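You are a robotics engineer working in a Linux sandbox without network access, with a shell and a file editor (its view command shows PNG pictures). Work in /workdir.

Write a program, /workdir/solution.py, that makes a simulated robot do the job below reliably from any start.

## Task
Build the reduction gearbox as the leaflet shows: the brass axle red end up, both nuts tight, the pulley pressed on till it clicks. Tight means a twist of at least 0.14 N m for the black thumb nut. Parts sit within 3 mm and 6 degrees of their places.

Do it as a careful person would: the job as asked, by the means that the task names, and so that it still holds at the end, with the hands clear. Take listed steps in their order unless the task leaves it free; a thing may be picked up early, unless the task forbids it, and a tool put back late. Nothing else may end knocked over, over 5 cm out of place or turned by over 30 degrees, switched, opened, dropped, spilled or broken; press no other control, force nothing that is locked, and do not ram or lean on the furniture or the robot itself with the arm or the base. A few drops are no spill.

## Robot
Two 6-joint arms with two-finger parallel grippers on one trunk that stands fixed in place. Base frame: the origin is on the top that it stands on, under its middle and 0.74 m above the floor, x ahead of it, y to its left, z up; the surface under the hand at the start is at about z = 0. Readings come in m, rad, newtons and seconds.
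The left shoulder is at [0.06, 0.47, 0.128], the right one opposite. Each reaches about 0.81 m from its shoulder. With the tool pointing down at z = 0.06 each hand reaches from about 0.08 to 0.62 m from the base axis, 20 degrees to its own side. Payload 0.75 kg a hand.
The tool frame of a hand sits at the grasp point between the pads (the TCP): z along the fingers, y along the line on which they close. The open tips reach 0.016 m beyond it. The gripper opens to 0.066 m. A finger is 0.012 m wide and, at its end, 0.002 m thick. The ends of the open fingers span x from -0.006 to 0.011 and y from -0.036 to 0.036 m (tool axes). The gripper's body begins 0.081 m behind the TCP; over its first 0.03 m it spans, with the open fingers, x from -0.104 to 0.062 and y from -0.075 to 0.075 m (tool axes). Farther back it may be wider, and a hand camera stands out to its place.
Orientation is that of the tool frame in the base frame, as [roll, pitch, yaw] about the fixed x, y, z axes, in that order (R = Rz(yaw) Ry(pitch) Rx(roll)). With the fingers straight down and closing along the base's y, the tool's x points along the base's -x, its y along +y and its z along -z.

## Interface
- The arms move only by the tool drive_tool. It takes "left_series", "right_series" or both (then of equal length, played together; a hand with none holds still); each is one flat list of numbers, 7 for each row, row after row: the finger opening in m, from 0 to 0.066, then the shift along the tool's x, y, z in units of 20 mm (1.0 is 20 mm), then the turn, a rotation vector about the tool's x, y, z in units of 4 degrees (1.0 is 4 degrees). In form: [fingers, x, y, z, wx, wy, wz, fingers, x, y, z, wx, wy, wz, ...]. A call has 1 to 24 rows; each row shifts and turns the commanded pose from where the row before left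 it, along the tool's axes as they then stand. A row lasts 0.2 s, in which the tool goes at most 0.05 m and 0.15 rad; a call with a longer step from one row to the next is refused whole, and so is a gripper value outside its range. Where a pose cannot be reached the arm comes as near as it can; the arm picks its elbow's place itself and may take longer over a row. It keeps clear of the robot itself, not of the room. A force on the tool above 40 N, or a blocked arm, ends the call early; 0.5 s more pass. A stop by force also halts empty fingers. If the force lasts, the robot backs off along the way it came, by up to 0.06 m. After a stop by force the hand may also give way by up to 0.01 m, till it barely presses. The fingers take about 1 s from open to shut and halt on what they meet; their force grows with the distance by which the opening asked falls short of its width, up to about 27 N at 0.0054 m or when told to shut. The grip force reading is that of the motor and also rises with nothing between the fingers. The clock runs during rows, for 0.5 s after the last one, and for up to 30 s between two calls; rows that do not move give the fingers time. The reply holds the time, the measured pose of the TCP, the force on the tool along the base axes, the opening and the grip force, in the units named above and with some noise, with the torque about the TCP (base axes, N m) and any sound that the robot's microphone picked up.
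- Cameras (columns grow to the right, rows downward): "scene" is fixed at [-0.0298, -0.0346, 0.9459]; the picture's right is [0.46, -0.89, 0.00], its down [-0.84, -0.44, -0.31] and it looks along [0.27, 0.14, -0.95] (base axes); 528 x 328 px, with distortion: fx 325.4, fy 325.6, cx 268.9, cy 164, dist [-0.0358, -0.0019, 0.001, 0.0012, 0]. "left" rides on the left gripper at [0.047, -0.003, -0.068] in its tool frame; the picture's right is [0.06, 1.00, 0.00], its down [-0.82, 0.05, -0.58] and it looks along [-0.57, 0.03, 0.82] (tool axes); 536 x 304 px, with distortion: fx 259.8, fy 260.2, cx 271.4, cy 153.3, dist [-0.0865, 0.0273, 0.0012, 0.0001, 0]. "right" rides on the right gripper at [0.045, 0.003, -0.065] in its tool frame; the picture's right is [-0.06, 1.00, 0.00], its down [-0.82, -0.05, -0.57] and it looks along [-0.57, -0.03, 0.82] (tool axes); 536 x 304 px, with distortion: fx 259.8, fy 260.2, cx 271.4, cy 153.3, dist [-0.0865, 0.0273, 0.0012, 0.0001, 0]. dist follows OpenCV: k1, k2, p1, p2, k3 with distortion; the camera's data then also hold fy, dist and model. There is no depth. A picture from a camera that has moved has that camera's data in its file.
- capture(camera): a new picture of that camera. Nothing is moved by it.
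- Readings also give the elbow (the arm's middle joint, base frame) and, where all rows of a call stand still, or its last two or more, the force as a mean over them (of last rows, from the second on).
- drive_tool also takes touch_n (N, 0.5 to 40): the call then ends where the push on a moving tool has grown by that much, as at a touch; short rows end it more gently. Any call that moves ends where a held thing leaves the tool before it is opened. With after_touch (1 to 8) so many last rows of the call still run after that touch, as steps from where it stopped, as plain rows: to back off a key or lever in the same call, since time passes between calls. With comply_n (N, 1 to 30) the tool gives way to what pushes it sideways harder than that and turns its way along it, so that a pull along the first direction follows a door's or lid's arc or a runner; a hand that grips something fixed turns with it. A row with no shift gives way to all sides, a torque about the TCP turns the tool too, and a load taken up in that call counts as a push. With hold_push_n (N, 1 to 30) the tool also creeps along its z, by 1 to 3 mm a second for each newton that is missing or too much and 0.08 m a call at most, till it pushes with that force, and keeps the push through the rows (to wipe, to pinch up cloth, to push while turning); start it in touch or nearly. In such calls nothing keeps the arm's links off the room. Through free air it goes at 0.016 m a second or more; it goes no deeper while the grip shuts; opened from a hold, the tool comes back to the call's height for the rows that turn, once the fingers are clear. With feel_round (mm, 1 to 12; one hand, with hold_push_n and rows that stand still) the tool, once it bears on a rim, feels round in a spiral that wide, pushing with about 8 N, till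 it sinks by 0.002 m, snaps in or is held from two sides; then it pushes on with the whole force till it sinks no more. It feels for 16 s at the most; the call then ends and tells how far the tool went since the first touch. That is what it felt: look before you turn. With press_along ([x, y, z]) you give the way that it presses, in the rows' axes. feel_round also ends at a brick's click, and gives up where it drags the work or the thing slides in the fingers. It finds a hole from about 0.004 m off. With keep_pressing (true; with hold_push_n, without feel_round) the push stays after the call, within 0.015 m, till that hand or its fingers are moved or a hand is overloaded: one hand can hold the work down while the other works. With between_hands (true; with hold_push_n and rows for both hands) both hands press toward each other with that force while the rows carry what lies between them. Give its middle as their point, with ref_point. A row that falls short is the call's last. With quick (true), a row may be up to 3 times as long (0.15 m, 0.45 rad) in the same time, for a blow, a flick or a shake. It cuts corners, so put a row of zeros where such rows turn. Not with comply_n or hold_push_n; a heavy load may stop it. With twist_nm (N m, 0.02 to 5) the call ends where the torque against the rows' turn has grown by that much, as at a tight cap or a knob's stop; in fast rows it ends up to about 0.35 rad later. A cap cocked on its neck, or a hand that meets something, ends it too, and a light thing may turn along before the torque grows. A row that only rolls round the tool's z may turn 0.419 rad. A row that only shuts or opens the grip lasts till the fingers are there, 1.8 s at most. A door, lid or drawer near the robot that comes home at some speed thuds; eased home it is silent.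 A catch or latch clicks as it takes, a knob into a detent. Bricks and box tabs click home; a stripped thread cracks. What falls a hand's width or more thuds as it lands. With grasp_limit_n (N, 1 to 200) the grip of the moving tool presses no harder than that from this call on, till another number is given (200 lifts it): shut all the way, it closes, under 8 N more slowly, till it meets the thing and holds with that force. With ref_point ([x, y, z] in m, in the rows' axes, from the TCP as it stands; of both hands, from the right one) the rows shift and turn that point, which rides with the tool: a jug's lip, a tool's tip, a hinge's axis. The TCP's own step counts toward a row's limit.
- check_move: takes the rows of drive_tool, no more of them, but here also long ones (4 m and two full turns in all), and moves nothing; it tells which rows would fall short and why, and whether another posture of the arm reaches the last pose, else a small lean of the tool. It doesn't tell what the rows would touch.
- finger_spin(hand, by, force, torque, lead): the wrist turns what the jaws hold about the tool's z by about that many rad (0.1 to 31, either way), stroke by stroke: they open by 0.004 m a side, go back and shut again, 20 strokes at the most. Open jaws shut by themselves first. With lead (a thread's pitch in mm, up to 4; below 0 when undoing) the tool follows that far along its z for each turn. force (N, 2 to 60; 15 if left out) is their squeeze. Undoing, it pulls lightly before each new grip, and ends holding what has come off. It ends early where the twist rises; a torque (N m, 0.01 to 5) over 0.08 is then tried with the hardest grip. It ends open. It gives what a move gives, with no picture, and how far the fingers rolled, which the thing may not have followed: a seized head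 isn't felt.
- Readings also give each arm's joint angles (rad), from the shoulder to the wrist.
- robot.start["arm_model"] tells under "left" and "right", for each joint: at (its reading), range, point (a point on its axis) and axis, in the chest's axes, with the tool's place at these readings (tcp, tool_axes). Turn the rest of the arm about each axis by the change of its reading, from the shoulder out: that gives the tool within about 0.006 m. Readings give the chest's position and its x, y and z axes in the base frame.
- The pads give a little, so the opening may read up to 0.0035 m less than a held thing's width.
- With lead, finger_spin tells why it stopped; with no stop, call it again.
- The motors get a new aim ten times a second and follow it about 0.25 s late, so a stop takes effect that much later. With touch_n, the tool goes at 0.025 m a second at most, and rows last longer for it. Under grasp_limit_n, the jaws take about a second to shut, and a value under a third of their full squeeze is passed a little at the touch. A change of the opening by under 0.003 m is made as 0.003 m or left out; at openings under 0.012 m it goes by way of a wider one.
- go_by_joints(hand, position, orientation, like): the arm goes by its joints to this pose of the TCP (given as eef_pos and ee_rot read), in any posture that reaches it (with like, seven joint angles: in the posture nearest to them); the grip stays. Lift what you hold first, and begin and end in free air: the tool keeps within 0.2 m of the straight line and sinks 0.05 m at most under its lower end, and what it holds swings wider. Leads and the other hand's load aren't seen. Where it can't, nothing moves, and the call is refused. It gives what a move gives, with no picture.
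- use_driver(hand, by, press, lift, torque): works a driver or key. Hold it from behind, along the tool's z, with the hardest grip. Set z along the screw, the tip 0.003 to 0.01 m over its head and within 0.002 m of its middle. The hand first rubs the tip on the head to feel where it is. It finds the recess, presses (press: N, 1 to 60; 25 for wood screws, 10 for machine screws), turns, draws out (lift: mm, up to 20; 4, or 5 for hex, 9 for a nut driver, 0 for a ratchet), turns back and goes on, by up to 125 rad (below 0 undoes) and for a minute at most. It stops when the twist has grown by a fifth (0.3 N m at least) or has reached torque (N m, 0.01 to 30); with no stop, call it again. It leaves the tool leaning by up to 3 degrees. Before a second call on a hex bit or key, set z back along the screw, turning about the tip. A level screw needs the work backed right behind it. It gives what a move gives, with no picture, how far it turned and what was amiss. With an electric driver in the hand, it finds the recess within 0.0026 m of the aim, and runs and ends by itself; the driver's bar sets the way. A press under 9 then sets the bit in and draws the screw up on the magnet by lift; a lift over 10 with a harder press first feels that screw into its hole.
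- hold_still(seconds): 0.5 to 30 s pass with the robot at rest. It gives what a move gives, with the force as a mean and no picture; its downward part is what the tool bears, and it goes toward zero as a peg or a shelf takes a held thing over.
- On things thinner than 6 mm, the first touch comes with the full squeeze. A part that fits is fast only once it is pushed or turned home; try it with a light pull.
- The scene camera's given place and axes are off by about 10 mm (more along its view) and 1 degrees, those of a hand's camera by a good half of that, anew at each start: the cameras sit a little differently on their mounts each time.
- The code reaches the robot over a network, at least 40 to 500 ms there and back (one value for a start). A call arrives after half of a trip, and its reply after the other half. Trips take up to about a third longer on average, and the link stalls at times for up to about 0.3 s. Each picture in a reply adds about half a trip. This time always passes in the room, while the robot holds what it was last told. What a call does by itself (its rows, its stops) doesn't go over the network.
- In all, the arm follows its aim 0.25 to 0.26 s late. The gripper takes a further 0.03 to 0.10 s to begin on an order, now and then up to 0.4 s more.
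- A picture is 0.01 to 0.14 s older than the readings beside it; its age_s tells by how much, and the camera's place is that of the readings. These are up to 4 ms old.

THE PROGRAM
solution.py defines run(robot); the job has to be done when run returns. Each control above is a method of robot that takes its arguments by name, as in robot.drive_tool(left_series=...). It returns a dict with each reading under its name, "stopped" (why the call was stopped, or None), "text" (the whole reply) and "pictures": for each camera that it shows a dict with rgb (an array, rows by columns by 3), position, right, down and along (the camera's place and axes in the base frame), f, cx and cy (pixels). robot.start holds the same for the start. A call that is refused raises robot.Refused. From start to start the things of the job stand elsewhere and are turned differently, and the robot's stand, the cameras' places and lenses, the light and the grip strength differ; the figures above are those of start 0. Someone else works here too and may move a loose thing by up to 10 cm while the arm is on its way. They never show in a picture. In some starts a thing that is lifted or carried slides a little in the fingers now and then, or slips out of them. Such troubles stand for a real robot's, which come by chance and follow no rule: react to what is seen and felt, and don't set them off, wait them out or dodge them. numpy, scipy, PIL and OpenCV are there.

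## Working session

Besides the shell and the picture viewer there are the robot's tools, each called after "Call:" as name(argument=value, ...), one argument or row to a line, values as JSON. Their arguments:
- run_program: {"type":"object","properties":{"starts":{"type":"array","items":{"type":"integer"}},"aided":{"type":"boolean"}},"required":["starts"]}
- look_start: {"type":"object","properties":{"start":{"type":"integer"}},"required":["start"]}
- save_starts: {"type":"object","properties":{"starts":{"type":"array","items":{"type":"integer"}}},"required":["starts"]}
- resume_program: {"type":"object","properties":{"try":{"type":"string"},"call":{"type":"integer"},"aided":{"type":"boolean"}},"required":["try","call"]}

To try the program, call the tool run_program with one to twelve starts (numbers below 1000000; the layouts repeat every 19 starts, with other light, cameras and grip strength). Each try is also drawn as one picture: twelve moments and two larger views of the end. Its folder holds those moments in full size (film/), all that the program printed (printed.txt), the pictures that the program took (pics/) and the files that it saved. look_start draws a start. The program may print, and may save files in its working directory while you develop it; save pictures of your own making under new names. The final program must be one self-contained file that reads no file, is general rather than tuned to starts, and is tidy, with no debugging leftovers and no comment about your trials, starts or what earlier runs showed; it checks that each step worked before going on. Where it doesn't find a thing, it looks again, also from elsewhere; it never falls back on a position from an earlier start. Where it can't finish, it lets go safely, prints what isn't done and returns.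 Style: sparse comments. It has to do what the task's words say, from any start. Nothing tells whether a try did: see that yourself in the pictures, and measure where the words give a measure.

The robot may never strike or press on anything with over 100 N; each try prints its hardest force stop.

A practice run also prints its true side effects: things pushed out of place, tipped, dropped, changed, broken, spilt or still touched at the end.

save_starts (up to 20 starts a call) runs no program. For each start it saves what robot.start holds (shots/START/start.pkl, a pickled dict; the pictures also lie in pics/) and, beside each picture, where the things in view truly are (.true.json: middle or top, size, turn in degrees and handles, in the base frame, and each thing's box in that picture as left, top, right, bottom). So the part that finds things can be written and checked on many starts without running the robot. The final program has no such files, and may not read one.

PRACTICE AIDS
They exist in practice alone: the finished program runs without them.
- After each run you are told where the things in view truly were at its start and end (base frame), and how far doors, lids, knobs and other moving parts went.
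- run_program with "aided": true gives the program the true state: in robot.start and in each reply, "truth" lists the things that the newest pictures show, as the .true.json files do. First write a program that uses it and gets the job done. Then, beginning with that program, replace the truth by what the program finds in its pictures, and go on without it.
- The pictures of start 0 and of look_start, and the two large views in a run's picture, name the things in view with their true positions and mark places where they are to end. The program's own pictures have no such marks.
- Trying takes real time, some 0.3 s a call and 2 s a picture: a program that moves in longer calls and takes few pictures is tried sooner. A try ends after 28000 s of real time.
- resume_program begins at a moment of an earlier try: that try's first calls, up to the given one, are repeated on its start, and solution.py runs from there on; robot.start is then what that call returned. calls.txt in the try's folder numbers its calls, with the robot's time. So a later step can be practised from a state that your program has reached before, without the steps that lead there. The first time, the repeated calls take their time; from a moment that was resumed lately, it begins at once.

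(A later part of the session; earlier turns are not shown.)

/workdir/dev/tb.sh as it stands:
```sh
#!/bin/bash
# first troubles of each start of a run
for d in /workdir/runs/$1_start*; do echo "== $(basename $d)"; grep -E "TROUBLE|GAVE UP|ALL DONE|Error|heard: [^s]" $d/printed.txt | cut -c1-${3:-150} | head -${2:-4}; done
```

```bash
cd /workdir; ls -la runs/031_start13 runs/031_start3 runs/031_start14 | head -60; tail -5 runs/031_start13/calls.txt | cut -c1-300; dev/tb.sh 031 12
```

```text
runs/031_start13:
total 9512
drwxr-xr-x  4 agent agent    4096 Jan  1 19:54 .
drwxr-xr-x 66 agent agent    4096 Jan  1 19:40 ..
-rw-r--r--  1 agent agent    1442 Jan  1  1970 calls.txt
drwxr-xr-x  2 agent agent    4096 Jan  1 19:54 film
-rw-r--r--  1 agent agent 1456333 Jan  1  1970 film.png
-rw-r--r--  1 agent agent 8152422 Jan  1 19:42 log.pkl
drwxr-xr-x  2 agent agent    4096 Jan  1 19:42 pics
-rw-r--r--  1 agent agent       0 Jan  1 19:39 printed.txt
-rw-r--r--  1 agent agent  105692 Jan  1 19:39 solution.py

runs/031_start14:
total 7844
drwxr-xr-x  4 agent agent    4096 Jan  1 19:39 .
drwxr-xr-x 66 agent agent    4096 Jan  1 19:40 ..
drwxr-xr-x  2 agent agent    4096 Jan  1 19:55 .link
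-rw-r--r--  1 agent agent 7906950 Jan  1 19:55 log.pkl
drwxr-xr-x  2 agent agent    4096 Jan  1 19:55 pics
-rw-r--r--  1 agent agent       0 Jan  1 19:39 printed.txt
-rw-r--r--  1 agent agent  105692 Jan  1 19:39 solution.py

runs/031_start3:
total 8340
drwxr-xr-x  4 agent agent    4096 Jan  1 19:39 .
drwxr-xr-x 66 agent agent    4096 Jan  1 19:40 ..
drwxr-xr-x  2 agent agent    4096 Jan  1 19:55 .link
-rw-r--r--  1 agent agent 8414828 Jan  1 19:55 log.pkl
drwxr-xr-x  2 agent agent    4096 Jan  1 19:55 pics
-rw-r--r--  1 agent agent       0 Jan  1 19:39 printed.txt
-rw-r--r--  1 agent agent  105692 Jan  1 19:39 solution.py
69 121.8 s capture
70 125.1 s drive_tool
71 125.2 s capture
72 128.3 s drive_tool
73 128.3 s capture
== 031_start1
[775] ALL DONE 1466.00 3052.47
== 031_start10
[78] TROUBLE the left hand was stopped: stopped in row 2 (left hand): the arm was blocked (upper arm on something outside); the commanded pose is now 
[83] TROUBLE the left hand was stopped: stopped in row 3 (left hand): the arm was blocked; the commanded pose is now the measured one ['the left upper
[88] TROUBLE the left hand was stopped: stopped in row 3 (left hand): the arm was blocked (upper arm on something outside); the commanded pose is now 
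[93] TROUBLE the left hand was stopped: stopped in row 3 (left hand): the arm was blocked; the commanded pose is now the measured one ['the left upper
[100] TROUBLE the left hand was stopped: stopped in row 3 (left hand): the arm was blocked (upper arm on something outside); the commanded pose is now
[107] TROUBLE the left hand was stopped: stopped in row 5 (left hand): the arm was blocked; the commanded pose is now the measured one ['the left uppe
[844] ALL DONE 1476.50 3140.35
== 031_start11
[407] TROUBLE the yellow gear is not where it was 
[868] ALL DONE 1737.60 3196.42
== 031_start12
[858] ALL DONE 1479.60 3066.07
== 031_start13
== 031_start14
== 031_start2
[115] TROUBLE the left hand fell short of its aim 
[917] ALL DONE 1539.90 3184.87
== 031_start3
== 031_start5
[160] TROUBLE the part slipped out of the fingers ['stopped in row 7 (left hand): the held thing left the tool; the commanded pose is now the measured
[193] TROUBLE the left hand was stopped: stopped in row 3 (left hand): the force on the tool passed its limit at 50 N (the readings are from after the
[207] TROUBLE the steel axle is not where it was 
[237] TROUBLE the steel axle is not where it was 
[294] TROUBLE the part slipped out of the fingers ['stopped in row 18 (left hand): the held thing left the tool; the commanded pose is now the measure
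[939] ALL DONE 1749.30 3295.16
== 031_start6
[761] TROUBLE the pulley is not where it was 
[818] ALL DONE 1610.40 3249.46
== 031_start7
[320] TROUBLE the white gear is not where it was 
[749] ALL DONE 1476.40 3067.02
== 031_start8
[784] ALL DONE 1502.50 3116.91
```

```bash
cd /workdir; cat src/g_job.py
```

```text
# ---------------------------------------------------------------- moving and looking

CRUISE = 112.
PARKED = 210, 0, 0, 220
YAWS = np.radians(np.arange(0, 360, 15))


class Scout:
    """Moves the hands about the table and finds the things on it."""

    def __init__(self, robot):
        self.robot = robot
        self.arms = [Arm(robot, side) for side in ('right', 'left')]
        self.room = Room(self.arms)
        self.views = []
        self.bed = self.load = self.hold = None

    def move(self, T, step=30.):
        self.follow(self.arm.line(T, step))

    def follow(self, path, learn=True):
        if not self.arm.track(path, learn):
            raise Trouble(f'the {self.arm.side} hand was stopped: {self.arm.reply["stopped"]}')

    def bulk(self, T):
        """Points on the hand and on its load."""
        load = [apply(self.hold, self.load.shape.points)] if self.load else []
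        return apply(T, np.vstack([*hand_points(round(self.arm.gap)), *load]))

    def raised(self, T, height=CRUISE):
        return shift(0, 0, max(0, height - self.bulk(T)[:, 2].min())) @ T

    def passable(self, q):
        T = self.arm.pose(q)
        points = self.bulk(T)
        return (min(self.room.clearance(points, [self.load]), points[:, 2].min()) > 12
                and not (T[2, 3] < 125 and self.arm.cramped(T))
                and self.room.risk(self.arm, T, round(self.arm.gap), [self.load]) < 30)

    def travel(self, T):
        """Goes over everything to T. A load stays close above the table as far as its way is open."""
        arm = self.arm
        if self.load and self.bulk(arm.pose())[:, 2].min() < 60:
            path = arm.line(frame(T[:3, :3], (*T[:2, 3], arm.pose()[2, 3])), 25)
            free = list(itertools.takewhile(self.passable, path))
            if len(free) > 2 or len(free) == len(path):
                self.follow(free)
            if len(free) == len(path):
                return self.move(T, 20)
        start, end = self.raised(arm.pose()), self.raised(T)
        if start[2, 3] > arm.pose()[2, 3] + 5:
            self.move(start, 20)
        if not all(map(self.passable, arm.line(end, 30)[:-1])):
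            middle = [260, np.clip((start[1, 3] + end[1, 3]) / 2, *sorted(arm.shoulder[1] * np.array([0.3, 0.8]))),
                      max(start[2, 3], end[2, 3]) + 20]
            for M in (start, end):
                self.move(frame(M[:3, :3], middle), 40)
        self.move(end, 40)
        if end[2, 3] > T[2, 3]:
            self.move(T, 20)

    def settle(self, T, tolerance):
        """Brings the fingertips close to their place at T, unless they come to rest on something."""
        arm, tips = self.arm, np.array([0, 0, TIP])
        self.move(T, 10)
        for attempt in range(4):
            miss = apply(arm.pose(), tips) - apply(T, tips)
            if norm(miss * [1, 1, 0.5]) < tolerance or attempt == 3:
                break
            self.follow([arm.finely(T, tips, 1.5)], learn=norm(miss) < 6 and apply(T, tips)[2] > 2)
        trace('settled', attempt, miss, self.arm.force)  # dev
        if norm(miss) > tolerance + 6:
            raise Trouble(f'the {arm.side} hand does not get to its place')

    def park(self):
        self.travel(self.arm.polar(*PARKED))

    def use(self, arm):
        if arm is not self.arm:
            self.park()
            self.arm = arm

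    def look(self):
        view = self.arm.look()
        if self.load:
            self.load.pose = view.tool @ self.hold
        return view

    def lookout(self, arm, point, distance, yaws, lean, aheads):
        """The best (cost, pose) for a look at a point that lies so far beyond the hand and to its camera's side."""
        poses = []
        for yaw, tried, ahead in itertools.product(yaws, (-25, -15, -5, 5, 15), aheads):
            R = tool_down(yaw, radians(tried))
            poses.append((abs(tried - lean) / 10 + abs(ahead - aheads[0]) / 50 + abs(wrap(yaw - yaws[0], pi)),
                          frame(R, point - R @ [ahead, 0, distance])))
        return self.room.best_pose(arm, poses, round(arm.gap), [self.load])

    def look_at(self, point, distance, yaws, lean=0., aheads=(-20,), arms=(), limit=30.):
        """A picture of a point by the handiest of these arms, or None where it is out of reach."""
        cost, T, arm = min(((*self.lookout(arm, point, distance, yaws, lean, aheads), arm) for arm in arms or [self.arm]),
                           key=lambda option: option[0] + 2 * (option[2] is not self.arm))
        if cost > limit:
            return None
        self.use(arm)
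        self.travel(self.raised(T) if self.load else T)
        return self.look()

    @staticmethod
    def doubt(view, pose, times):
        return ON_TABLE + own_axes(view.arm.wobble(view.q), pose) * times ** 2

    # ------------------------------------------------------------ the survey

    def sweep(self, arms, height):
        for arm in arms:
            for spot in SURVEY:
                self.use(arm)
                try:
                    self.travel(arm.polar(*spot, height))
                except Trouble:
                    continue
                yield self.look()

    def survey(self):
        """Calibrates both arms and their cameras, and maps the table."""
        for self.arm in self.arms[::-1]:
            self.arm.sync()
            self.arm.mount = View(self.robot.start['pictures'][self.arm.side], self.arm).fit_mount()[0]
            self.move(self.arm.polar(*PARKED), 40)
        for height in (200, 245):
            self.views += self.sweep(self.arms, height)
            sightings = self.make_map()
            if all(len(self.room.all(kind)) == count for kind, count in LOOSE.items()):
                break
        if not self.room.all('rack'):
            raise Impasse('the bed, the bridge plate or the rack was not found')
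        bridge, rack = self.room.all('bridge plate') + self.room.all('rack')
        self.room.furnish(bridge)
        axles = {x: Thing(kind, rack.pose @ shift(x, 0, 4)) for x, kind in SLOTS.items()}
        self.room.things += axles.values()
        for arm in self.arms[::-1]:
            self.use(arm)
            target = min(self.bed, bridge, key=lambda thing: norm(thing.pose[:3, 3] - arm.shoulder) - 60 * (thing is self.bed))
            sightings += self.circle_round(target.pose[:3, 3])
        self.calibrate(sightings)
        for x, axle in axles.items():
            axle.pose = axle.home = rack.pose @ shift(x, 0, 4)
        for kind, count in LOOSE.items():
            for _ in range(count - len(self.room.all(kind))):
                self.room.things.append(Thing(kind, self.bed.pose))
                self.room.things[-1].lost = True
        for arm in self.arms: trace('calib', arm.side, np.degrees(arm.errors), untwist(arm.offset) * [1, 1, 1, 57, 57, 57])  # dev
        for thing in self.room.things: trace('  found', thing.kind, thing.pose[:2, 3], sum(s[1] is thing for s in sightings))  # dev

    def calibrate(self, sightings):
        calibrate(sightings)
        for view in self.views:
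            view.prepare()

    def make_map(self):
        for arm in self.arms:
            own = [view.fit_mount() for view in self.views[::2] if view.arm is arm]
            twists = [untwist(mount @ inv(arm.mount)) for mount, fit in own if fit.support > 0.85]
            arm.mount = twist(np.median(twists or [np.zeros(6)], 0)) @ arm.mount
        for view in self.views:
            view.prepare()
        beds, bridges = gather(self.views, 'bed', 0, 8, 0.6), gather(self.views, 'bridge plate', REST_HEIGHT, 8, 0.6)
        if not beds or not bridges:
            return []
        self.bed = beds[0][0]
        self.room.things, sightings = [self.bed, bridges[0][0]], beds[0][1] + bridges[0][1]
        self.calibrate(sightings)
        for kind, count in LOOSE.items():
            for thing, seen in gather(self.views, kind, 0, 1.5, 0.5, self.room.things)[:count]:
                self.room.things.append(thing)
                sightings += seen
        self.calibrate(sightings)
        return sightings

    def circle_round(self, point):
        """Looks at a place with the wrist turned several ways."""
        outward, sightings = atan2(*(point - self.arm.shoulder)[1::-1]), []
        for turn, lean in ((-130, -10), (-70, 5), (0, 15), (70, -15), (130, 0)):
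            try:
                view = self.look_at(point, 140, [outward + radians(turn)], lean, (20, -15, 55), limit=8)
            except Trouble:
                continue
            for thing in self.room.things if view else []:
                others = self.room.near(thing)
                if thing.shape.paint and norm(thing.pose[:3, 3] - view.eye) < 350 \
                        and view.outline(thing.shape, thing.pose, others)[1] > (0.9 if thing.shape.round else 0.4):
                    fit = view.match(thing.shape, thing.pose, (7, 7, 0), self.doubt(view, thing.pose, 5), others)
                    if fit.support > 0.6:
                        sightings.append((view, thing, fit))
        return sightings

    # ------------------------------------------------------------ things that are gone from their places

    def find(self, thing):
        """Looks for a thing round the place where it was last seen, and then all over the table."""
        arms = [self.arm] if self.load else sorted(self.arms, key=lambda arm: arm is not self.arm)
        hints = [(thing.kind, thing.home)] if 'axle' in thing.kind else []
        for height in (190, 150):
            tried = []
            nearby = (self.look_at(thing.pose[:3, 3] + [x, y, 0], height, YAWS[::2] + pi / 2 * bool(y), arms=arms)
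                      for x, y in ((0, 0), (-70, 0), (70, 0), (0, -70), (0, 70)))
            for view in filter(None, itertools.chain(nearby, self.sweep(arms, height + 10))):
                for _, form, pose in self.candidates(view, thing, hints)[:2]:
                    if all(apart(pose, other) > 12 for other in tried):
                        tried.append(pose)
                        if self.examine(thing, form, pose, arms):
                            return
        raise Impasse(f'the {thing.kind} was not found')

    def candidates(self, view, thing, hints):
        """Where and how a thing may be, by a picture and by (form, pose) hints: (merit, form, pose), the best first."""
        known, found = self.room.known(thing), []
        if thing is self.bed:
            hints = [*hints, ('bed', view.hunt(thing.shape, level(thing.pose, 0), 100, known))]
        for form, pose in hints:
            if view.outline(thing.shaped(form), pose, known)[1] > 0.5:
                fit = view.match(thing.shaped(form), pose, (4, 4, 0), self.doubt(view, pose, 1.5), known)
                found.append((0.9 * fit.support, form, level(fit.pose, pose[2, 3])))
        floors = {'bed': [0], 'bridge plate': [0, REST_HEIGHT]}.get(thing.kind, [0, BED_HEIGHT])
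        for form, floor in itertools.product((thing.kind, 'lying ' + thing.kind), floors):
            if form not in SHAPES or not SHAPES[form].paint:
                continue
            for merit, fit in sight(view, thing.shaped(form), floor, 1.5, known, 5):
                pose = level(fit.pose, floor)
                borne = floor != BED_HEIGHT or self.bed.covers(level(pose, 10))
                if merit > 0.42 and borne and not any(other.covers(pose) for other in known) \
                        and (form == thing.kind or self.earlier(SHAPES[form], pose) < 0.7 * fit.support):
                    found.append((merit, form, pose))
        found = sorted((item for item in found if item[0] > 0.42), key=lambda item: -item[0])
        trace('search', thing.kind, [(round(m, 2), f, p[:3, 3].round(), round(heading(p), 2)) for m, f, p in found], 'true', true_of(thing.kind, thing.pose), view=view, fits=[(SHAPES[f], p, known) for m, f, p in found])  # dev
        return found

    def earlier(self, shape, pose):
        """How well a shape fits that place in the survey's pictures, from before anything was dropped."""
        views = sorted((view for view in self.views if view.outline(shape, pose, ())[1] > 0.8),
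                       key=lambda view: norm(view.eye - pose[:3, 3]))
        return np.median([view.match(shape, pose, (3, 3, 0), self.doubt(view, pose, 1.5)).support
                          for view in views[:3]] or [0])

    def examine(self, thing, form, place, arms):
        """Takes close looks at a place from several sides; the thing is there if two of them agree."""
        seen, pairs = [], []
        for turn in (pi / 2, pi / 4, 0):
            view = self.look_at(place[:3, 3], 110 + thing.shape.radius / 2, YAWS[::2] + heading(place) + turn, arms=arms)
            new = self.candidates(view, thing, [(form, place)]) if view else []
            pairs += [(a[0] + b[0], *max(a, b, key=lambda item: item[0])[1:]) for a in new for b in seen
                      if a[1] == b[1] and norm(a[2][:3, 3] - b[2][:3, 3]) < 6]
            seen += new
            if any(merit > 1.4 for merit, _, _ in pairs) or not seen and turn < pi / 2:
                break
        if pairs:
            thing.become(*max(pairs, key=lambda pair: pair[0])[1:])
        return bool(pairs)


# ---------------------------------------------------------------- taking and laying down

class Grip(NamedTuple):
    """How a part is held: its width there, the heights of the fingertips and of the grip's top, and where along it."""
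    width: float
    tips: float
    top: float
    along: float = 0.


class Step(NamedTuple):
    """A part's place along the bed, and its foot's height when seated, when let go and when it first meets the bed."""
    kind: str
    x: float
    seat: float
    low: float
    mouth: float


GRIPS = {'motor': Grip(24, 8, 27), 'steel axle': Grip(6, 26, 48), 'brass axle': Grip(6, 28, 50),
         'long collar': Grip(13, 3, 18), 'short collar': Grip(13, 1.2, 9), 'white gear': Grip(18, 7.2, 16),
         'yellow gear': Grip(18, 7.2, 16), 'green gear': Grip(16, 7.2, 14), 'bridge plate': Grip(24, -2, 6),
         'thumb nut': Grip(22, 2.5, 12), 'pulley': Grip(34, 2, 14),
         'lying motor': Grip(24, 3, 21, 1), 'lying steel axle': Grip(6, -0.7, 6, 8), 'lying brass axle': Grip(6, -0.7, 6, 4),
         'lying long collar': Grip(13, 0.5, 12, 2), 'lying short collar': Grip(13, 0.5, 12),
         'lying thumb nut': Grip(22, 3, 19), 'lying pulley': Grip(34, 8, 26)}
STEPS = [Step('motor', POCKET, 6, 15.5, 22), Step('steel axle', FIRST, 22, 22, 34), Step('steel axle', MIDDLE, 22, 22, 34),
         Step('brass axle', OUTPUT, 22, 22, 34), Step('long collar', OUTPUT, 34, 34, 88),
         Step('short collar', MIDDLE, 34, 34, 76), Step('white gear', FIRST, 34, 34, 76),
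         Step('yellow gear', MIDDLE, 43, 43, 76), Step('green gear', OUTPUT, 52, 52, 88), Step('bridge plate', 0, 67, 67, 88),
         Step('thumb nut', POSTS[0], 73, 78, 81), Step('thumb nut', POSTS[1], 73, 78, 81), Step('pulley', OUTPUT, 77, 77, 88)]
< truncated lines 295-646 >
...t go."""
        self.sink(step, T, aside, step.low + 1.5, [(5, 1), (7, 1.5), (9, 2), (12, 2)])
        z = self.foot(step)[2]
        if z > step.mouth - min(8, (step.mouth - step.low) / 2):
            raise Trouble(f'the {step.kind} did not go down')
        if step.low == step.seat and z > step.seat:
            self.bear(step, T, aside, z - 2, 4)

    def press_on(self, step, T, aside):
        """Presses the held pulley harder and harder, till it clicks."""
        self.sink(step, T, aside, step.seat + 3, [(5, 1), (7, 1.5)])
        for force in (8, 12, 16, 20, 24, 28, 31, 34):
            if self.clicked():
                return
            self.bear(step, T, aside, max(step.seat, self.foot(step)[2] - 1), force)

    def clicked(self):
        return 'snap' in self.arm.heard or 'click' in self.arm.heard

    def push(self, step, height):
        """Pushes the placed part home with the fingertips, and feels whether it is there."""
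        part, top = self.placed, step.seat + self.placed.shape.height
        point, gap = np.array([6.5, 0, TIP + 0.5]), 0 if step.kind == 'motor' or 'axle' in step.kind else 9
        yaws = YAWS if part.shape.round else heading(self.bed.pose) + np.array([0, pi])

        def at(z, R):
            return frame(R, apply(self.bed.pose, [step.x, 0, z]) - R @ point)

        def tips():
            return apply(inv(self.bed.pose) @ arm.pose(), point)[2]

        poses = [(lean / 10, at(top + 1, tool_down(yaw, radians(lean)))) for yaw in yaws for lean in (0, 10, 20, 30)]
        _, T, arm = min(((*self.room.best_pose(arm, poses, gap + 3, [part], (0, 60)), arm) for arm in self.arms),
                        key=lambda option: option[0] + 3 * (option[2] is not self.arm))
        self.felt_home = False
        if T is None:
            return
        self.use(arm)
        R, hover = T[:3, :3], max(top + height, step.mouth) + 7
        self.travel(at(hover + 25, R))
        self.see_bed(view := self.look(), self.doubt(view, self.bed.pose, 1.5), 3)
        arm.fingers(gap + 6 * bool(gap))
        self.settle(at(hover, R), 1)
        self.settle(at(top + height + 6, R), 1)
        arm.fingers(gap)
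        for force in (4, 8, 12, 18, 24) + (28, 31, 34) * (step.kind == 'pulley'):
            before = np.inf
            while top - 4 < tips() < before - 0.8:
                before = tips()
                arm.press([at(max(top - 1, before - 2.5), R)], point, force)
                trace('push', force, apply(inv(self.bed.pose) @ arm.pose(), point) - [step.x, 0, top], arm.force, sounds(arm))  # dev
            felt = tips() - top
            self.felt_home = self.clicked() if step.kind == 'pulley' else -3 < felt < 1.5 and force > 4
            if self.felt_home or felt < -4:
                break
        self.move(at(top + max(felt, 0) + 5, R), 5)
        self.let_go(gap + 6, hover - top + 20)

    # ------------------------------------------------------------ the nuts

    def roll_span(self, step):
        """The tool's pose over a tight nut, at the start of the last joint's widest free span, and that span."""
        arm = self.arm
        q = arm.joints(frame(tool_down(0), apply(self.bed.pose, [step.x, 0, step.seat + 3.5 + TIP])))

        def free(angle):
            return self.room.risk(arm, arm.pose(np.r_[q[:5], angle]), 34, [self.load, self.placed]) < 10

        spans = [list(angles) for clear, angles in itertools.groupby(np.arange(-2.9, 2.95, 0.1), free) if clear]
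        span = max(spans, key=len, default=[])
        trace('span', span[:1], span[-1:])  # dev
        if len(span) < 6:
            raise Trouble('there is no room to turn the nut')
        return arm.pose(np.r_[q[:5], span[0]]), span[0], span[-1]

    def start_thread(self, step, T, sweep):
        """Turns the nut on the stud's tip, and tries with a light pull whether the thread has taken it."""
        arm, point, start = self.arm, self.hold[:3, 3], self.foot(step)
        turns = np.linspace(0, sweep, int(sweep / 0.12) + 2)
        arm.press([self.over(step, start[2] - 1, T, start, -turn) for turn in turns], point, 3)
        turned = self.foot(step)
        trace('turned', turned, arm.force)  # dev
        for _ in range(2):
            arm.press([self.over(step, self.foot(step)[2] + 1, T, turned, -sweep)], point, -4)
            trace('pull', self.foot(step), arm.force)  # dev
        arm.ease()
        return self.foot(step)[2] < turned[2] + 1.8

    def straddle_nut(self, step, low, seated):
        """Turns the open fingers back and centres them on the nut; for the last twist, their pads' middle."""
        arm, nut = self.arm, self.placed
        stopped = arm.reply['stopped']
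        arm.fingers(32)
        if stopped:
            arm.go(shift(0, 0, 12) @ arm.pose(), 5, learn=False)
            arm.sync()
        arm.roll(low - arm.q[5])
        nut.pose[2, 3] = self.bed.pose[2, 3] + step.seat + (0 if seated else max(0, THREAD - self.turned / (2 * pi)))
        for _ in range(3):
            view = self.look()
            fit = view.match(nut.shape, nut.pose, (4, 4, 0), spread_of(2, 2, 1, 0.5, 0.5, 5))
            trace('nut', self.turned, fit.support, (inv(view.tool) @ fit.pose)[:3, 3], fit.pose[:3, 3] - nut.pose[:3, 3], 'true', true_of('thumb nut', fit.pose), view=view, fits=[(nut.shape, fit.pose, [])])  # dev
            if fit.support < 0.4:
                raise Trouble('the nut is not seen on its stud')
            nut.pose = level(fit.pose, (nut.pose[2, 3] + fit.pose[2, 3]) / 2)
            T = frame(tool_down(attitude(arm.pose())[0]), nut.pose[:3, 3] + (3.2 + TIP) * UP) @ shift(-2 * seated, 0, 0)
            miss = norm(T[:3, 3] - arm.pose()[:3, 3])
            if miss > 1.3:
                self.settle(T, 1.3)
            if miss < 5:
                break

    def tighten(self, step, low, high):
        """Runs the nut down with a light grip, seats it slowly with a hard one, and twists it tight twice over."""
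        arm, seated, met, firm, torque = self.arm, False, False, 0, TIGHT
        for _ in range(int(45 / (high - low)) + 10):
            self.straddle_nut(step, low, seated)
            free = 0 if met else min(high - low, (THREAD - 0.7) * 2 * pi - self.turned)
            arm.fingers(0, grasp_limit_n=9 if free > 0.5 else 200)
            before = arm.q[5]
            if seated:
                arm.roll(0.35, 0.025, twist_nm=torque)
            elif free > 0.5:
                arm.roll(free, twist_nm=0.08)
            else:
                arm.roll(high - low, 0.07, twist_nm=0.1)
            self.turned += max(0, arm.q[5] - before)
            stopped = 'torque' in (arm.reply['stopped'] or '') and arm.gap > 15
            firm += seated and stopped
            torque -= 0.015 * (seated and not stopped and torque > 0.19)
            seated, met = stopped, met or stopped
            trace('stroke', arm.q[5] - before, seated, firm, arm.gap, arm.force, arm.reply[arm.side + '_moment'], sounds(arm))  # dev
            if firm == 2:
                self.felt_home = True
                self.let_go(31, 40)
                return arm.sync()
        raise Trouble('the nut did not get tight')

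    # ------------------------------------------------------------ the steps

    def way_down(self, step):
        """The best (cost, tool's pose, foot's height) to let the load go at its place."""
        options = [(*self.delivers(self.load, self.hold, self.arm, step._replace(low=low)), low)
                   for low in (step.low, step.low + 4, step.low + 8) if low == step.low or low < step.mouth - 7]
        return min(options, key=lambda option: option[0] + option[2])

    def deliver(self, step, wary):
        """Brings the load to its place and lets it go there, or lays it down to be taken anew."""
        arm, part = self.arm, self.load
        stands, slantwise = 'axle' not in step.kind, abs(slant(self.hold)) > radians(42)
        if part.lying or stands and (slantwise or self.askew()):
            return self.lay_down(step)
        if stands and self.way_down(step)[0] > self.patience + 4:
            return self.lay_down(step)
        watched = wary or slantwise or not part.shape.round
        if watched:
            self.watch_bed(step)
        self.bed.pose = level(self.bed.pose, 0)
        cost, T, low = self.way_down(step)
        trace('=== deliver', cost, low, None if T is None else arm.joints(T))  # dev
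        if T is None:
            raise Trouble(f'the place of the {step.kind} is out of reach')
        sweep = 0
        if step.kind == 'thumb nut':
            T, first, last = self.roll_span(step)
            sweep = min(2.5, last - first)
        self.approach(step, T, watched)
        if stands and self.askew():
            return self.lay_down(step)
        arm.heard = ''
        aside = self.enter(step, T, sweep)
        if sweep:
            self.place(step, False)
            self.turned = sweep
            return self.tighten(step, first, last)
        if step.kind == 'pulley':
            self.press_on(step, T, aside)
        else:
            self.lower(step._replace(low=low), T, aside)
        self.place(step, self.clicked() if step.kind == 'pulley' else self.foot(step)[2] < step.seat + 2)
        self.let_go(GRIPS[step.kind].width + 9, step.mouth - step.seat + 25)

    def place(self, step, felt_home):
        self.load.pose = self.bed.pose @ shift(step.x, 0, step.seat)
        self.load, self.placed, self.felt_home, self.turned = None, self.load, felt_home, 0

    def inspect(self, step):
        """How far above its seat the placed part is seen, from the side."""
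        part, bed, span = self.placed, self.bed, step.mouth - step.seat
        support, height = 0, 0
        for turn in (0, 0.7, -0.7):
            bed.pose = level(bed.pose, 0)
            point = apply(bed.pose, [step.x, 0, step.seat + part.shape.height])
            yaws = heading(bed.pose) + pi / 2 + turn + YAWS[::2]
            view = self.look_at(point, max(70, 125 - point[2]), yaws, 15, (-35,))
            if not view:
                continue
            part.pose = bed.pose @ shift(step.x, 0, step.seat)
            if self.see_bed(view, self.doubt(view, bed.pose, 2), 4).support < 0.4:
                self.watch_bed(step)
                continue
            seat, spread = bed.pose @ shift(step.x, 0, step.seat), spread_of(0.5, 0.5, 1.5, 1, 1, 5 if part.shape.round else 0.3)
            fit = view.match(part.shape, seat, (0.5, 0.5, 1), spread, [bed])
            higher = view.search(part.shape, seat @ shift(0, 0, span / 2 + 2), (0, 0, span / 2), 1., [bed])
            higher = view.match(part.shape, higher, (0.5, 0.5, 1), spread, [bed])
            trace('inspect', step.kind, fit.support, fit.seen, (inv(seat) @ fit.pose)[:3, 3], 'or', higher.support, (inv(seat) @ higher.pose)[:3, 3], 'true', true_of(step.kind, seat), view=view, fits=[(part.shape, fit.pose, [bed])])  # dev
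            fit = higher if higher.support > fit.support + 0.08 else fit
            support, height = max((support, height), (fit.support, (inv(seat) @ fit.pose)[2, 3]))
            if support > 0.55:
                break
        if support < 0.4:
            part.pose, part.lost, self.placed = level(part.pose, 0), True, None
            raise Trouble(f'the {step.kind} is not on its place')
        return max(height, 0)

    def finish(self, step):
        """Makes sure that the placed part is home; one that will not go there is left to be taken up again."""
        part, height = self.placed, self.inspect(step)
        if step.kind == 'thumb nut':
            if height > 2.5 or not self.felt_home:
                T, first, last = self.roll_span(step)
                self.travel(shift(0, 0, 25) @ T)
                self.tighten(step, first, last)
                if self.inspect(step) > 3:
                    raise Trouble('the nut sticks above its seat')
        elif height > 2 or not self.felt_home:
            self.push(step, height)
            height = 0 if self.felt_home else self.inspect(step)
            if height > 2.5:
                part.pose, self.placed = level(part.pose, self.bed.pose[2, 3] + step.seat + height), None
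                raise Trouble(f'the {step.kind} sticks above its seat')
        if step.kind == 'pulley' and not self.felt_home:
            raise Trouble('the pulley did not click')
        self.room.things.remove(part)
        self.bed.shape, self.placed = self.bed.shape.carrying(part.shape, step.x, step.seat), None

    def recover(self, step):
        """Brings the hand up into free air. A part that has left it may be on its place, or is to be looked for."""
        arm, part = self.arm, self.load
        if part and not self.holds():
            foot = self.foot(step)
            if norm(foot[:2]) < 5 and foot[2] < step.mouth + 15:
                self.place(step, False)
            else:
                self.load, part.pose, part.lost = None, level(arm.pose() @ self.hold, 0), True
        if not self.load:
            arm.fingers(min(OPEN, max(arm.gap + 8, 14)))
        arm.go(self.raised(shift(0, 0, 10) @ arm.pose()), 10, learn=False)
        arm.sync()
        if not self.load:
            arm.fingers(OPEN)

    def do(self, step):
        troubled, self.patience, self.room.mishaps = False, AWKWARD, []
        for attempt in range(14):
            checkpoint(self, 'step')  # dev
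            try:
                if troubled:
                    self.recover(step)
                    checkpoint(self, 'recovered')  # dev
                wary, troubled = troubled and bool(self.load), False
                if not self.load and not self.placed:
                    self.fetch(step)
                if self.load:
                    self.deliver(step, wary)
                if self.placed:
                    return self.finish(step)
            except (Trouble, self.robot.Refused) as trouble:
                print(f'{step.kind}: {trouble}')
                trace('TROUBLE', trouble, sounds(self.arm))  # dev
                self.room.mishaps.append(self.arm.pose())
                troubled = True
        raise Impasse(f'the {step.kind} could not be fitted')

    def build(self):
        for step in STEPS[self.done:]:
            self.do(step)
            self.done += 1

    def withdraw(self):
        """Lays down what the hand still holds, and takes it away from the work."""
        step = STEPS[min(self.done, len(STEPS) - 1)]
        for _ in range(3):
            try:
                self.recover(step)
                if self.load:
                    self.lay_down(step)
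                return self.park()
            except (Trouble, self.robot.Refused) as trouble:
                print(trouble)


def run(robot):
    job = Job(robot)
    try:
        job.survey()
        job.build()
        print('The gearbox is built.')
    except (Impasse, Trouble, robot.Refused) as trouble:
        print(f'Stopped, as {trouble}. Not fitted:', ', '.join(step.kind for step in STEPS[job.done:]))
    job.withdraw()
```

```bash
cd /workdir; sed -n 294,648p src/g_job.py
```

```text
         Step('thumb nut', POSTS[0], 73, 78, 81), Step('thumb nut', POSTS[1], 73, 78, 81), Step('pulley', OUTPUT, 77, 77, 88)]
TWO_WAY = 'steel axle', 'long collar', 'short collar'
SPARE = 12.
AWKWARD = 8.
STEEP = radians(25)


def attitude(T):
    """The yaw and lean of a tool that points about downward."""
    return atan2(T[1, 1], T[0, 1]) - pi / 2, atan2(-T[2, 0], -T[2, 2])


def slant(hold):
    """The angle between a held part's axis and the fingers."""
    return atan2(-hold[0, 2], -hold[2, 2])


def tilted(hold, angle, pivot):
    return shift(*pivot) @ frame(rot(0, angle, 0)) @ inv(shift(*pivot)) @ hold


def grasp_pose(form, pose, yaw, lean):
    """The tool's pose that holds a part which is at pose."""
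    grip, R = GRIPS[form], tool_down(yaw, lean)
    tips = grip.tips if form.startswith('lying') else max(grip.tips, 1.2 - pose[2, 3])
    pad = R @ [0 if form == 'thumb nut' else 2, 0, TIP - (grip.top - tips) / 2]
    lowest = min((R @ [x, 0, TIP])[2] for x in (-3, 9))
    return frame(R, (*(apply(pose, [grip.along, 0, 0]) - pad)[:2], pose[2, 3] + tips - lowest))


class Handler(Scout):
    """Takes parts up, watches them in the fingers and lays them down."""

    def __init__(self, robot):
        super().__init__(robot)
        self.taken = self.hold_spread = self.hold_support = None
        self.patience = AWKWARD

    def grasps(self, arm, part, pose, lean):
        """The best (cost, pose) of the tool round a part; steeply leaning fingers point to a lying part's foot."""
        yaws = YAWS if part.shape.round else heading(pose) + np.array([0, pi])
        if part.lying and abs(lean) > STEEP:
            yaws = [heading(pose) + pi * (lean > 0)]
        poses = [(0., grasp_pose(part.form, pose, yaw, lean)) for yaw in yaws]
        return self.room.best_pose(arm, poses, GRIPS[part.kind].width + SPARE, [part], (0, 15, CRUISE - pose[2, 3]))

    def puts(self, part, hold, arm, goal, rise, spins=YAWS):
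        """The best (cost, pose) of the tool that sets a part at goal, when it is held like that."""
        poses = [(0., goal @ flat(0, 0, spin) @ inv(hold)) for spin in (spins if SHAPES[part.kind].round else [0])]
        return self.room.best_pose(arm, poses, GRIPS[part.kind].width + SPARE, [part], (0, 15, rise))

    def delivers(self, part, hold, arm, step):
        return self.puts(part, hold, arm, self.bed.pose @ shift(step.x, 0, step.low), step.mouth - step.low + 45)

    def plan(self, part, pose, step=None):
        """The best (cost, arm, tool's pose, part's pose) to take a part, so that it can go to the place of a step.

        A lying axle is taken slantwise and goes straight to its bush; other lying parts are stood up first.
        """
        leans = {lean: (lean / 14) ** 2 + 0.3 * (lean < 0) for lean in (0, 8, -8, 16, -16, 24, -24, 32, -32)}
        if part.lying:
            leans = {35: 0, -35: 1.5, 40: 1.5, -30: 3} if step else {0: 5, 12: 6, -12: 6}
        elif step and step.kind == 'thumb nut':
            leans = {0: 0}
        elif 'axle' in part.kind:
            leans = {8: 0, 16: 0.7, 0: 1, 24: 2, 32: 4, -12: 12}
        poses = [pose, pose @ flat(0, 0, pi)] if part.lying and part.kind in TWO_WAY else [pose]
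        best = np.inf, None, None, None
        for (lean, cost), arm, pose in itertools.product(leans.items(), self.arms, poses):
            cost += 0.1 * (arm is not self.arm)
            if cost < best[0]:
                taking, T = self.grasps(arm, part, pose, radians(lean))
                cost += taking
                if cost < best[0] and step and (not part.lying or 'axle' in part.kind):
                    cost += self.delivers(part, inv(T) @ pose @ part.shape.rest, arm, step)[0]
                if cost < best[0]:
                    best = cost, arm, T, pose
        return best

    def fetch(self, step):
        """Takes up the part for a step; one that no hand can bring there is taken to be passed on."""
        parts = self.room.all(step.kind)
        for part in parts:
            if part.lost:
                self.find(part)
        parts = [part for part in parts if part.lying] or parts
        plans = [(*self.plan(part, part.pose, step), part) for part in parts]
        if min(plan[0] for plan in plans) > self.patience:
            plans += [(*self.plan(part, part.pose), part) for part in parts if part.lying or 'axle' not in part.kind]
        cost, arm, T, pose, part = min(plans, key=lambda plan: plan[0])
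        if T is None:
            part.lost = True
            raise Trouble(f'the {step.kind} is out of reach')
        trace('=== plan', step, part.form, cost, arm.side, 'lean', np.degrees(attitude(T)[1]), arm.joints(T))  # dev
        part.pose = pose
        self.use(arm)
        self.pick(part, T)

    def pick(self, part, T):
        arm, grip, floor = self.arm, GRIPS[part.form], part.pose[2, 3]
        (yaw, lean), others = attitude(T), self.room.near(part)
        self.travel(T @ shift(0, 0, -max(50, (CRUISE + TIP - T[2, 3]) / cos(lean))))
        for rise in (None, part.shape.height - grip.tips + 10, 5, 0):
            if rise is not None:
                if arm.grip == OPEN:
                    arm.fingers(grip.width + SPARE)
                if not part.shape.round:
                    yaw += wrap(heading(part.pose) - yaw, pi)
                self.settle(shift(0, 0, rise) @ grasp_pose(part.form, part.pose, yaw, lean), 3 if rise else 1)
            view = self.look()
            reach = 6 if rise is None or rise > 5 else 2.5
            fit = view.match(part.shape, part.pose, (reach, reach, 0), self.doubt(view, part.pose, 1.5), others)
            trace('sees', part.form, fit.support, fit.seen, untwist(inv(part.pose) @ fit.pose) * [1, 1, 1, 57, 57, 57], 'in tool', (inv(view.tool) @ fit.pose)[:3, 3], 'true', true_of(part.kind, fit.pose), view=view, fits=[(part.shape, fit.pose, others)])  # dev
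            if fit.support < 0.33:
                part.lost = True
                raise Trouble(f'the {part.kind} is not where it was')
            part.pose = level(fit.pose, floor)
        arm.fingers(0, grasp_limit_n=200)
        trace('shut', arm.gap, arm.reply[arm.side + '_grip_force'], arm.force)  # dev
        hold = inv(view.tool) @ fit.pose
        if abs(lean) > STEEP:
            hold = hold @ part.shape.rest
            part.become(part.kind, view.tool @ hold)
        self.take(part, hold)
        self.move(shift(0, 0, 34) @ arm.pose(), 8)
        self.see_load(self.look())
        if 'axle' not in part.kind and abs(lean) < STEEP and (self.askew() or self.slid() > 2.5):
            self.set_down(level(part.pose, floor) @ inv(self.hold), floor)
            raise Trouble(f'the {part.kind} slid in the fingers')

    def take(self, part, hold):
        """Notes a new load, which the pads have centred and squared."""
        axis = hold[:3, 0 if part.lying else 2]
        hold = frame(rot(*np.cross(axis, axis * [1, 0, 1])) @ hold[:3, :3], hold[:3, 3] * [1, 0, 1])
        self.load, self.hold, self.taken, self.hold_support = part, hold, hold, 1.
        self.hold_spread = own_axes(spread_of(0.6, 0.25, 0.6, 0.4, 1.5, 1), hold, frame(p=hold[:3, 3])) \
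            + spread_of(0, 0, 0, 0, 0, 5 if part.shape.round else 0.1)
        self.check_grip()

    def holds(self):
        return -4.5 < self.arm.gap - GRIPS[self.load.kind].width < 2.5

    def check_grip(self):
        if not self.holds():
            raise Trouble(f'the {self.load.kind} is not in the fingers')

    def slid(self):
        return (self.hold - self.taken)[2, 3]

    def askew(self):
        return abs(slant(self.hold) - slant(self.taken)) > radians(10) or self.hold_support < 0.33

    def see_load(self, view):
        """Measures how the part sits in the fingers, where it may have slid down or tilted."""
        self.check_grip()
        shape, holds = self.load.shape, [self.hold, self.taken][:1 + (self.hold is not self.taken)]
        fits = [view.match(shape, view.tool @ hold, (1, 1, 0), self.hold_spread) for hold in holds]
        fit = fits[-1] if fits[-1].support > fits[0].support + 0.03 else fits[0]
        if fit.support < max(0.45, 0.88 * self.hold_support):
            least, axes = fit.support + 0.1, flat(0, 0, attitude(view.tool)[0])
            for tilt in np.radians([0, -8, 8, -16, 16, -24, 24, -32, 32]):
                pose = shift(0, 0, -4) @ view.tool @ tilted(self.hold, tilt, (2, 0, TIP - 7))
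                pose = view.search(shape, pose, (2, 0, 6), 1., axes=axes)
                other = view.match(shape, pose, (0.5, 0.5, 0.5), self.hold_spread * 3)
                if other.support > least:
                    fit, least = other, other.support + 0.02
        self.hold_support = fit.support
        trace('held', view.gap, fit.support, fit.seen, 'moved', (inv(view.tool) @ fit.pose - self.hold)[:3, 3], 'up', np.degrees((inv(view.tool) @ fit.pose)[:2, 2]), 'est', fit.pose[:3, 3], 'true', true_of(self.load.kind, fit.pose), view=view, fits=[(self.load.shape, fit.pose, [])])  # dev
        if fit.support > 0.4:
            self.hold = inv(view.tool) @ fit.pose
        self.load.pose = view.tool @ self.hold

    def free_spots(self, part):
        """Places on the table where a part can wait, the handiest first."""
        reach = part.shape.radius + 24
        patch = grid(*[np.linspace(-reach, reach, 9)] * 2, [3])
        patch = patch[norm(patch, axis=1) < reach + 1]
        handy = (part.pose[:2, 3] + 3 * np.array([250, 0])) / 4
        for x, y in sorted(grid(range(140, 381, 30), range(-150, 331, 30)), key=lambda spot: norm(spot - handy)):
            if self.room.clearance(patch + [x, y, 0], [part]) > 3:
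                yield flat(x, y, heading(self.bed.pose))

    def lay_down(self, step):
        """Sets the load on the table, where a hand can take it from to its place.

        A part that is held slantwise is let go a little short of upright, and rocks onto its foot.
        """
        arm, part, best = self.arm, self.load, (np.inf, None)
        angle = 0 if part.lying else slant(self.hold)
        hold = tilted(self.hold, np.clip(angle, -0.66, 0.66) - angle, self.hold[:3, 3])
        for spot in itertools.islice(self.free_spots(part), 25):
            for pose in (spot @ flat(0, 0, turn) for turn in (YAWS[::3] if part.lying else [0])):
                cost, T = self.puts(part, hold, arm, pose, CRUISE, [0] if part.lying else YAWS)
                if cost < best[0]:
                    cost += min(self.plan(part, pose, step)[0], 50)
                    best = min(best, (cost, T), key=lambda option: option[0])
            if best[0] < 4:
                break
        trace('=== lay down', part.form, best[0], None if best[1] is None else best[1][:3, 3])  # dev
        if best[1] is None:
            raise Trouble(f'there is no place to lay the {part.kind} down')
        self.patience += 4
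        self.set_down(best[1], 0)

    def set_down(self, T, floor):
        part = self.load
        self.travel(self.raised(T, floor + 14))
        self.see_load(self.look())
        lowest = apply(T @ self.hold, part.shape.points)[:, 2].min()
        self.arm.go(self.raised(shift(0, 0, floor - 2 - lowest) @ T, -2), 4, learn=False)
        trace('set down', (self.arm.pose() @ self.hold)[:3, 3], self.arm.force)  # dev
        part.pose = level(self.arm.pose() @ self.hold, floor)
        self.let_go(GRIPS[part.kind].width + SPARE, 40)

    def let_go(self, gap, rise):
        self.load = None
        self.arm.ease()
        self.arm.fingers(gap)
        self.move(shift(0, 0, rise) @ self.arm.pose(), 10)
        self.arm.fingers(OPEN)


# ---------------------------------------------------------------- the assembly

THREAD = 6.
TIGHT = 0.215


class Job(Handler):
    """Fits the parts to the bed. A part that has been let go on its place is placed, till it is seen to be home."""

    def __init__(self, robot):
        super().__init__(robot)
        self.placed, self.felt_home = None, False
        self.done = self.turned = 0

    def see_bed(self, view, spread, reach):
        bed, others = self.bed, [part for part in (self.load, self.placed) if part]
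        fit = view.match(bed.shape, bed.pose, (1, 1, 0), spread, others)
        if reach:
            other = view.match(bed.shape, bed.pose, (reach, reach, 0), spread, others)
            fit = other if other.support > fit.support + 0.05 else fit
        if reach and fit.support < 0.55 and fit.seen > 0.3:
            other = view.match(bed.shape, view.hunt(bed.shape, bed.pose, 30, others), (3, 3, 0), spread, others)
            fit = other if other.support > max(0.55, fit.support + 0.1) and other.seen > 0.3 else fit
        trace('bed', fit.support, fit.seen, untwist(inv(bed.pose) @ fit.pose) * [1, 1, 1, 57, 57, 57], 'at', fit.pose[:3, 3], 'true', true_of('bed', fit.pose), view=view, fits=[(bed.shape, fit.pose, others)])  # dev
        if fit.support < 0.4 or fit.seen < 0.12:
            return fit._replace(spread=spread)
        bed.pose = fit.pose
        return fit

    def watch_bed(self, step):
        """Makes sure where the bed is, by looks at the whole of it."""
        bed = self.bed
        for attempt in range(4):
            if attempt == 2:
                self.find(bed)
            bed.pose = level(bed.pose, 0)
            yaws = heading(bed.pose) + pi / 2 + attempt % 2 * 0.6 + YAWS[::2]
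            view = self.look_at(apply(bed.pose, [step.x / 2, 0, BED_HEIGHT]), 150, yaws, aheads=(-10,))
            if view and self.see_bed(view, self.doubt(view, bed.pose, 2), 7).support > 0.55:
                bed.pose = level(bed.pose, 0)
                return
        raise Trouble('the bed is not seen well')

    def over(self, step, z, T, aside=(0, 0), turn=0.):
        """The tool's pose, turned about like T, that holds the load upright over its place."""
        goal = self.bed.pose @ shift(step.x + aside[0], aside[1], z)
        if self.load.shape.round:
            turn += heading(inv(goal) @ T @ self.hold)
        return goal @ flat(0, 0, turn) @ inv(self.hold)

    def foot(self, step):
        """Where the load's foot is, from its place on the bed's underside."""
        return (inv(self.bed.pose) @ self.arm.pose() @ self.hold)[:3, 3] - [step.x, 0, 0]

    def approach(self, step, T, watched):
        """Comes down to the mouth from look to look. The bridge would hide the bed, so it comes from the sides."""
        stations = [(0, max(100, step.mouth + 35)), (0, step.mouth + 16), (0, step.mouth + 6)]
        if not self.load.shape.round:
            stations[:2] = (45, step.mouth + 20), (-45, step.mouth + 20)
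        spread = None
        for aside, z in stations:
            goal = self.over(step, z, T, (0, aside))
            if spread is None:
                self.travel(goal)
            else:
                self.move(goal, 12)
            view = self.look()
            self.see_load(view)
            if spread is None:
                fit = self.see_bed(view, self.doubt(view, self.bed.pose, 2) * (0.25 if watched else 1), 3 if watched else 7)
            else:
                fit = self.see_bed(view, spread + own_axes(self.arm.wobble(view.q), self.bed.pose) * 0.3, 0)
            if spread is None and not watched and (fit.support < 0.55 or fit.seen < 0.2):
                self.watch_bed(step)
                return self.approach(step, T, True)
            if fit.support < 0.33 < fit.seen:
                raise Trouble('the bed is not seen where it was')
            spread = fit.spread

    def hover(self, step, T, aside):
        """Holds the load just above the mouth, and well over the spot."""
        for _ in range(4):
            foot = self.foot(step)
            clear = 2 < foot[2] - step.mouth < 9
            trace('hover', aside, foot - [0, 0, step.mouth])  # dev
            if clear and norm(foot[:2] - aside) < 0.4:
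                break
            goal = self.over(step, foot[2] if clear else step.mouth + 6, T, aside if foot[2] > step.mouth + 2 else foot)
            self.follow([self.arm.finely(goal, self.hold[:3, 3])], learn=clear)

    def bear(self, step, T, aside, z, force, wiggle=0.):
        """Lets the load bear down toward height z, while it circles and turns a little."""
        turn = wiggle * (0.08 if self.load.shape.round else 0.008)
        round_trip = [(0, 0, 0), (1, 0, 1), (0, 1, -1), (-1, 0, 1), (0, -1, -1), (1, 0, 0), (0, 0, 0)]
        poses = [self.over(step, z, T, aside + wiggle * np.array(xy), turn * way)
                 for *xy, way in (np.repeat(round_trip, 2, 0) if wiggle else round_trip[:1])]
        self.arm.press(poses, self.hold[:3, 3], force)
        trace('  bear', force, wiggle, 'to', z, self.foot(step), self.arm.force, sounds(self.arm))  # dev
        self.check_grip()

    def sink(self, step, T, aside, goal, wiggles):
        """Lets the load sink to a height. Where it halts, each (force, size) of wiggles is tried."""
        while (z := self.foot(step)[2]) > goal:
            for force, size in [(4, 0), *wiggles]:
                self.bear(step, T, aside, min(z - 2.5, step.mouth - 1), force, size)
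                if self.foot(step)[2] < max(z - 1, goal):
                    break
            else:
                return False
        return True

    def enter(self, step, T, sweep):
        """Tries the likeliest spots one after the other, till the load sinks into the mouth or takes the thread."""
        spots = grid(*[np.arange(-3, 3.1, 0.25)] * 2)
        gaps = norm(spots[:, None] - spots, axis=2)
        belief = (1 + (spots ** 2).sum(1) / 1.5) ** -2.5
        for attempt in range(8):
            aside = spots[((gaps < 0.9) @ belief).argmax()]
            if attempt:
                self.move(self.over(step, step.mouth + 7, T, self.foot(step)), 4)
                self.see_load(self.look())
            self.hover(step, T, aside)
            if self.sink(step, T, aside, step.mouth - 3.5, [(4, 0.8)] if sweep else [(5, 1), (9, 1.5)]) and not sweep:
                return (aside + self.foot(step)[:2]) / 2
            if sweep and self.start_thread(step, T, sweep):
                return aside
            belief *= 1 - 0.85 * np.exp(-(norm(spots - aside, axis=1) / 1.1) ** 4)
        raise Trouble(f'the {step.kind} did not go in')

    def lower(self, step, T, aside):
        """Leads the load down to where it is let go."""
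        self.sink(step, T, aside, step.low + 1.5, [(5, 1), (7, 1.5), (9, 2), (12, 2)])
        z = self.foot(step)[2]
```

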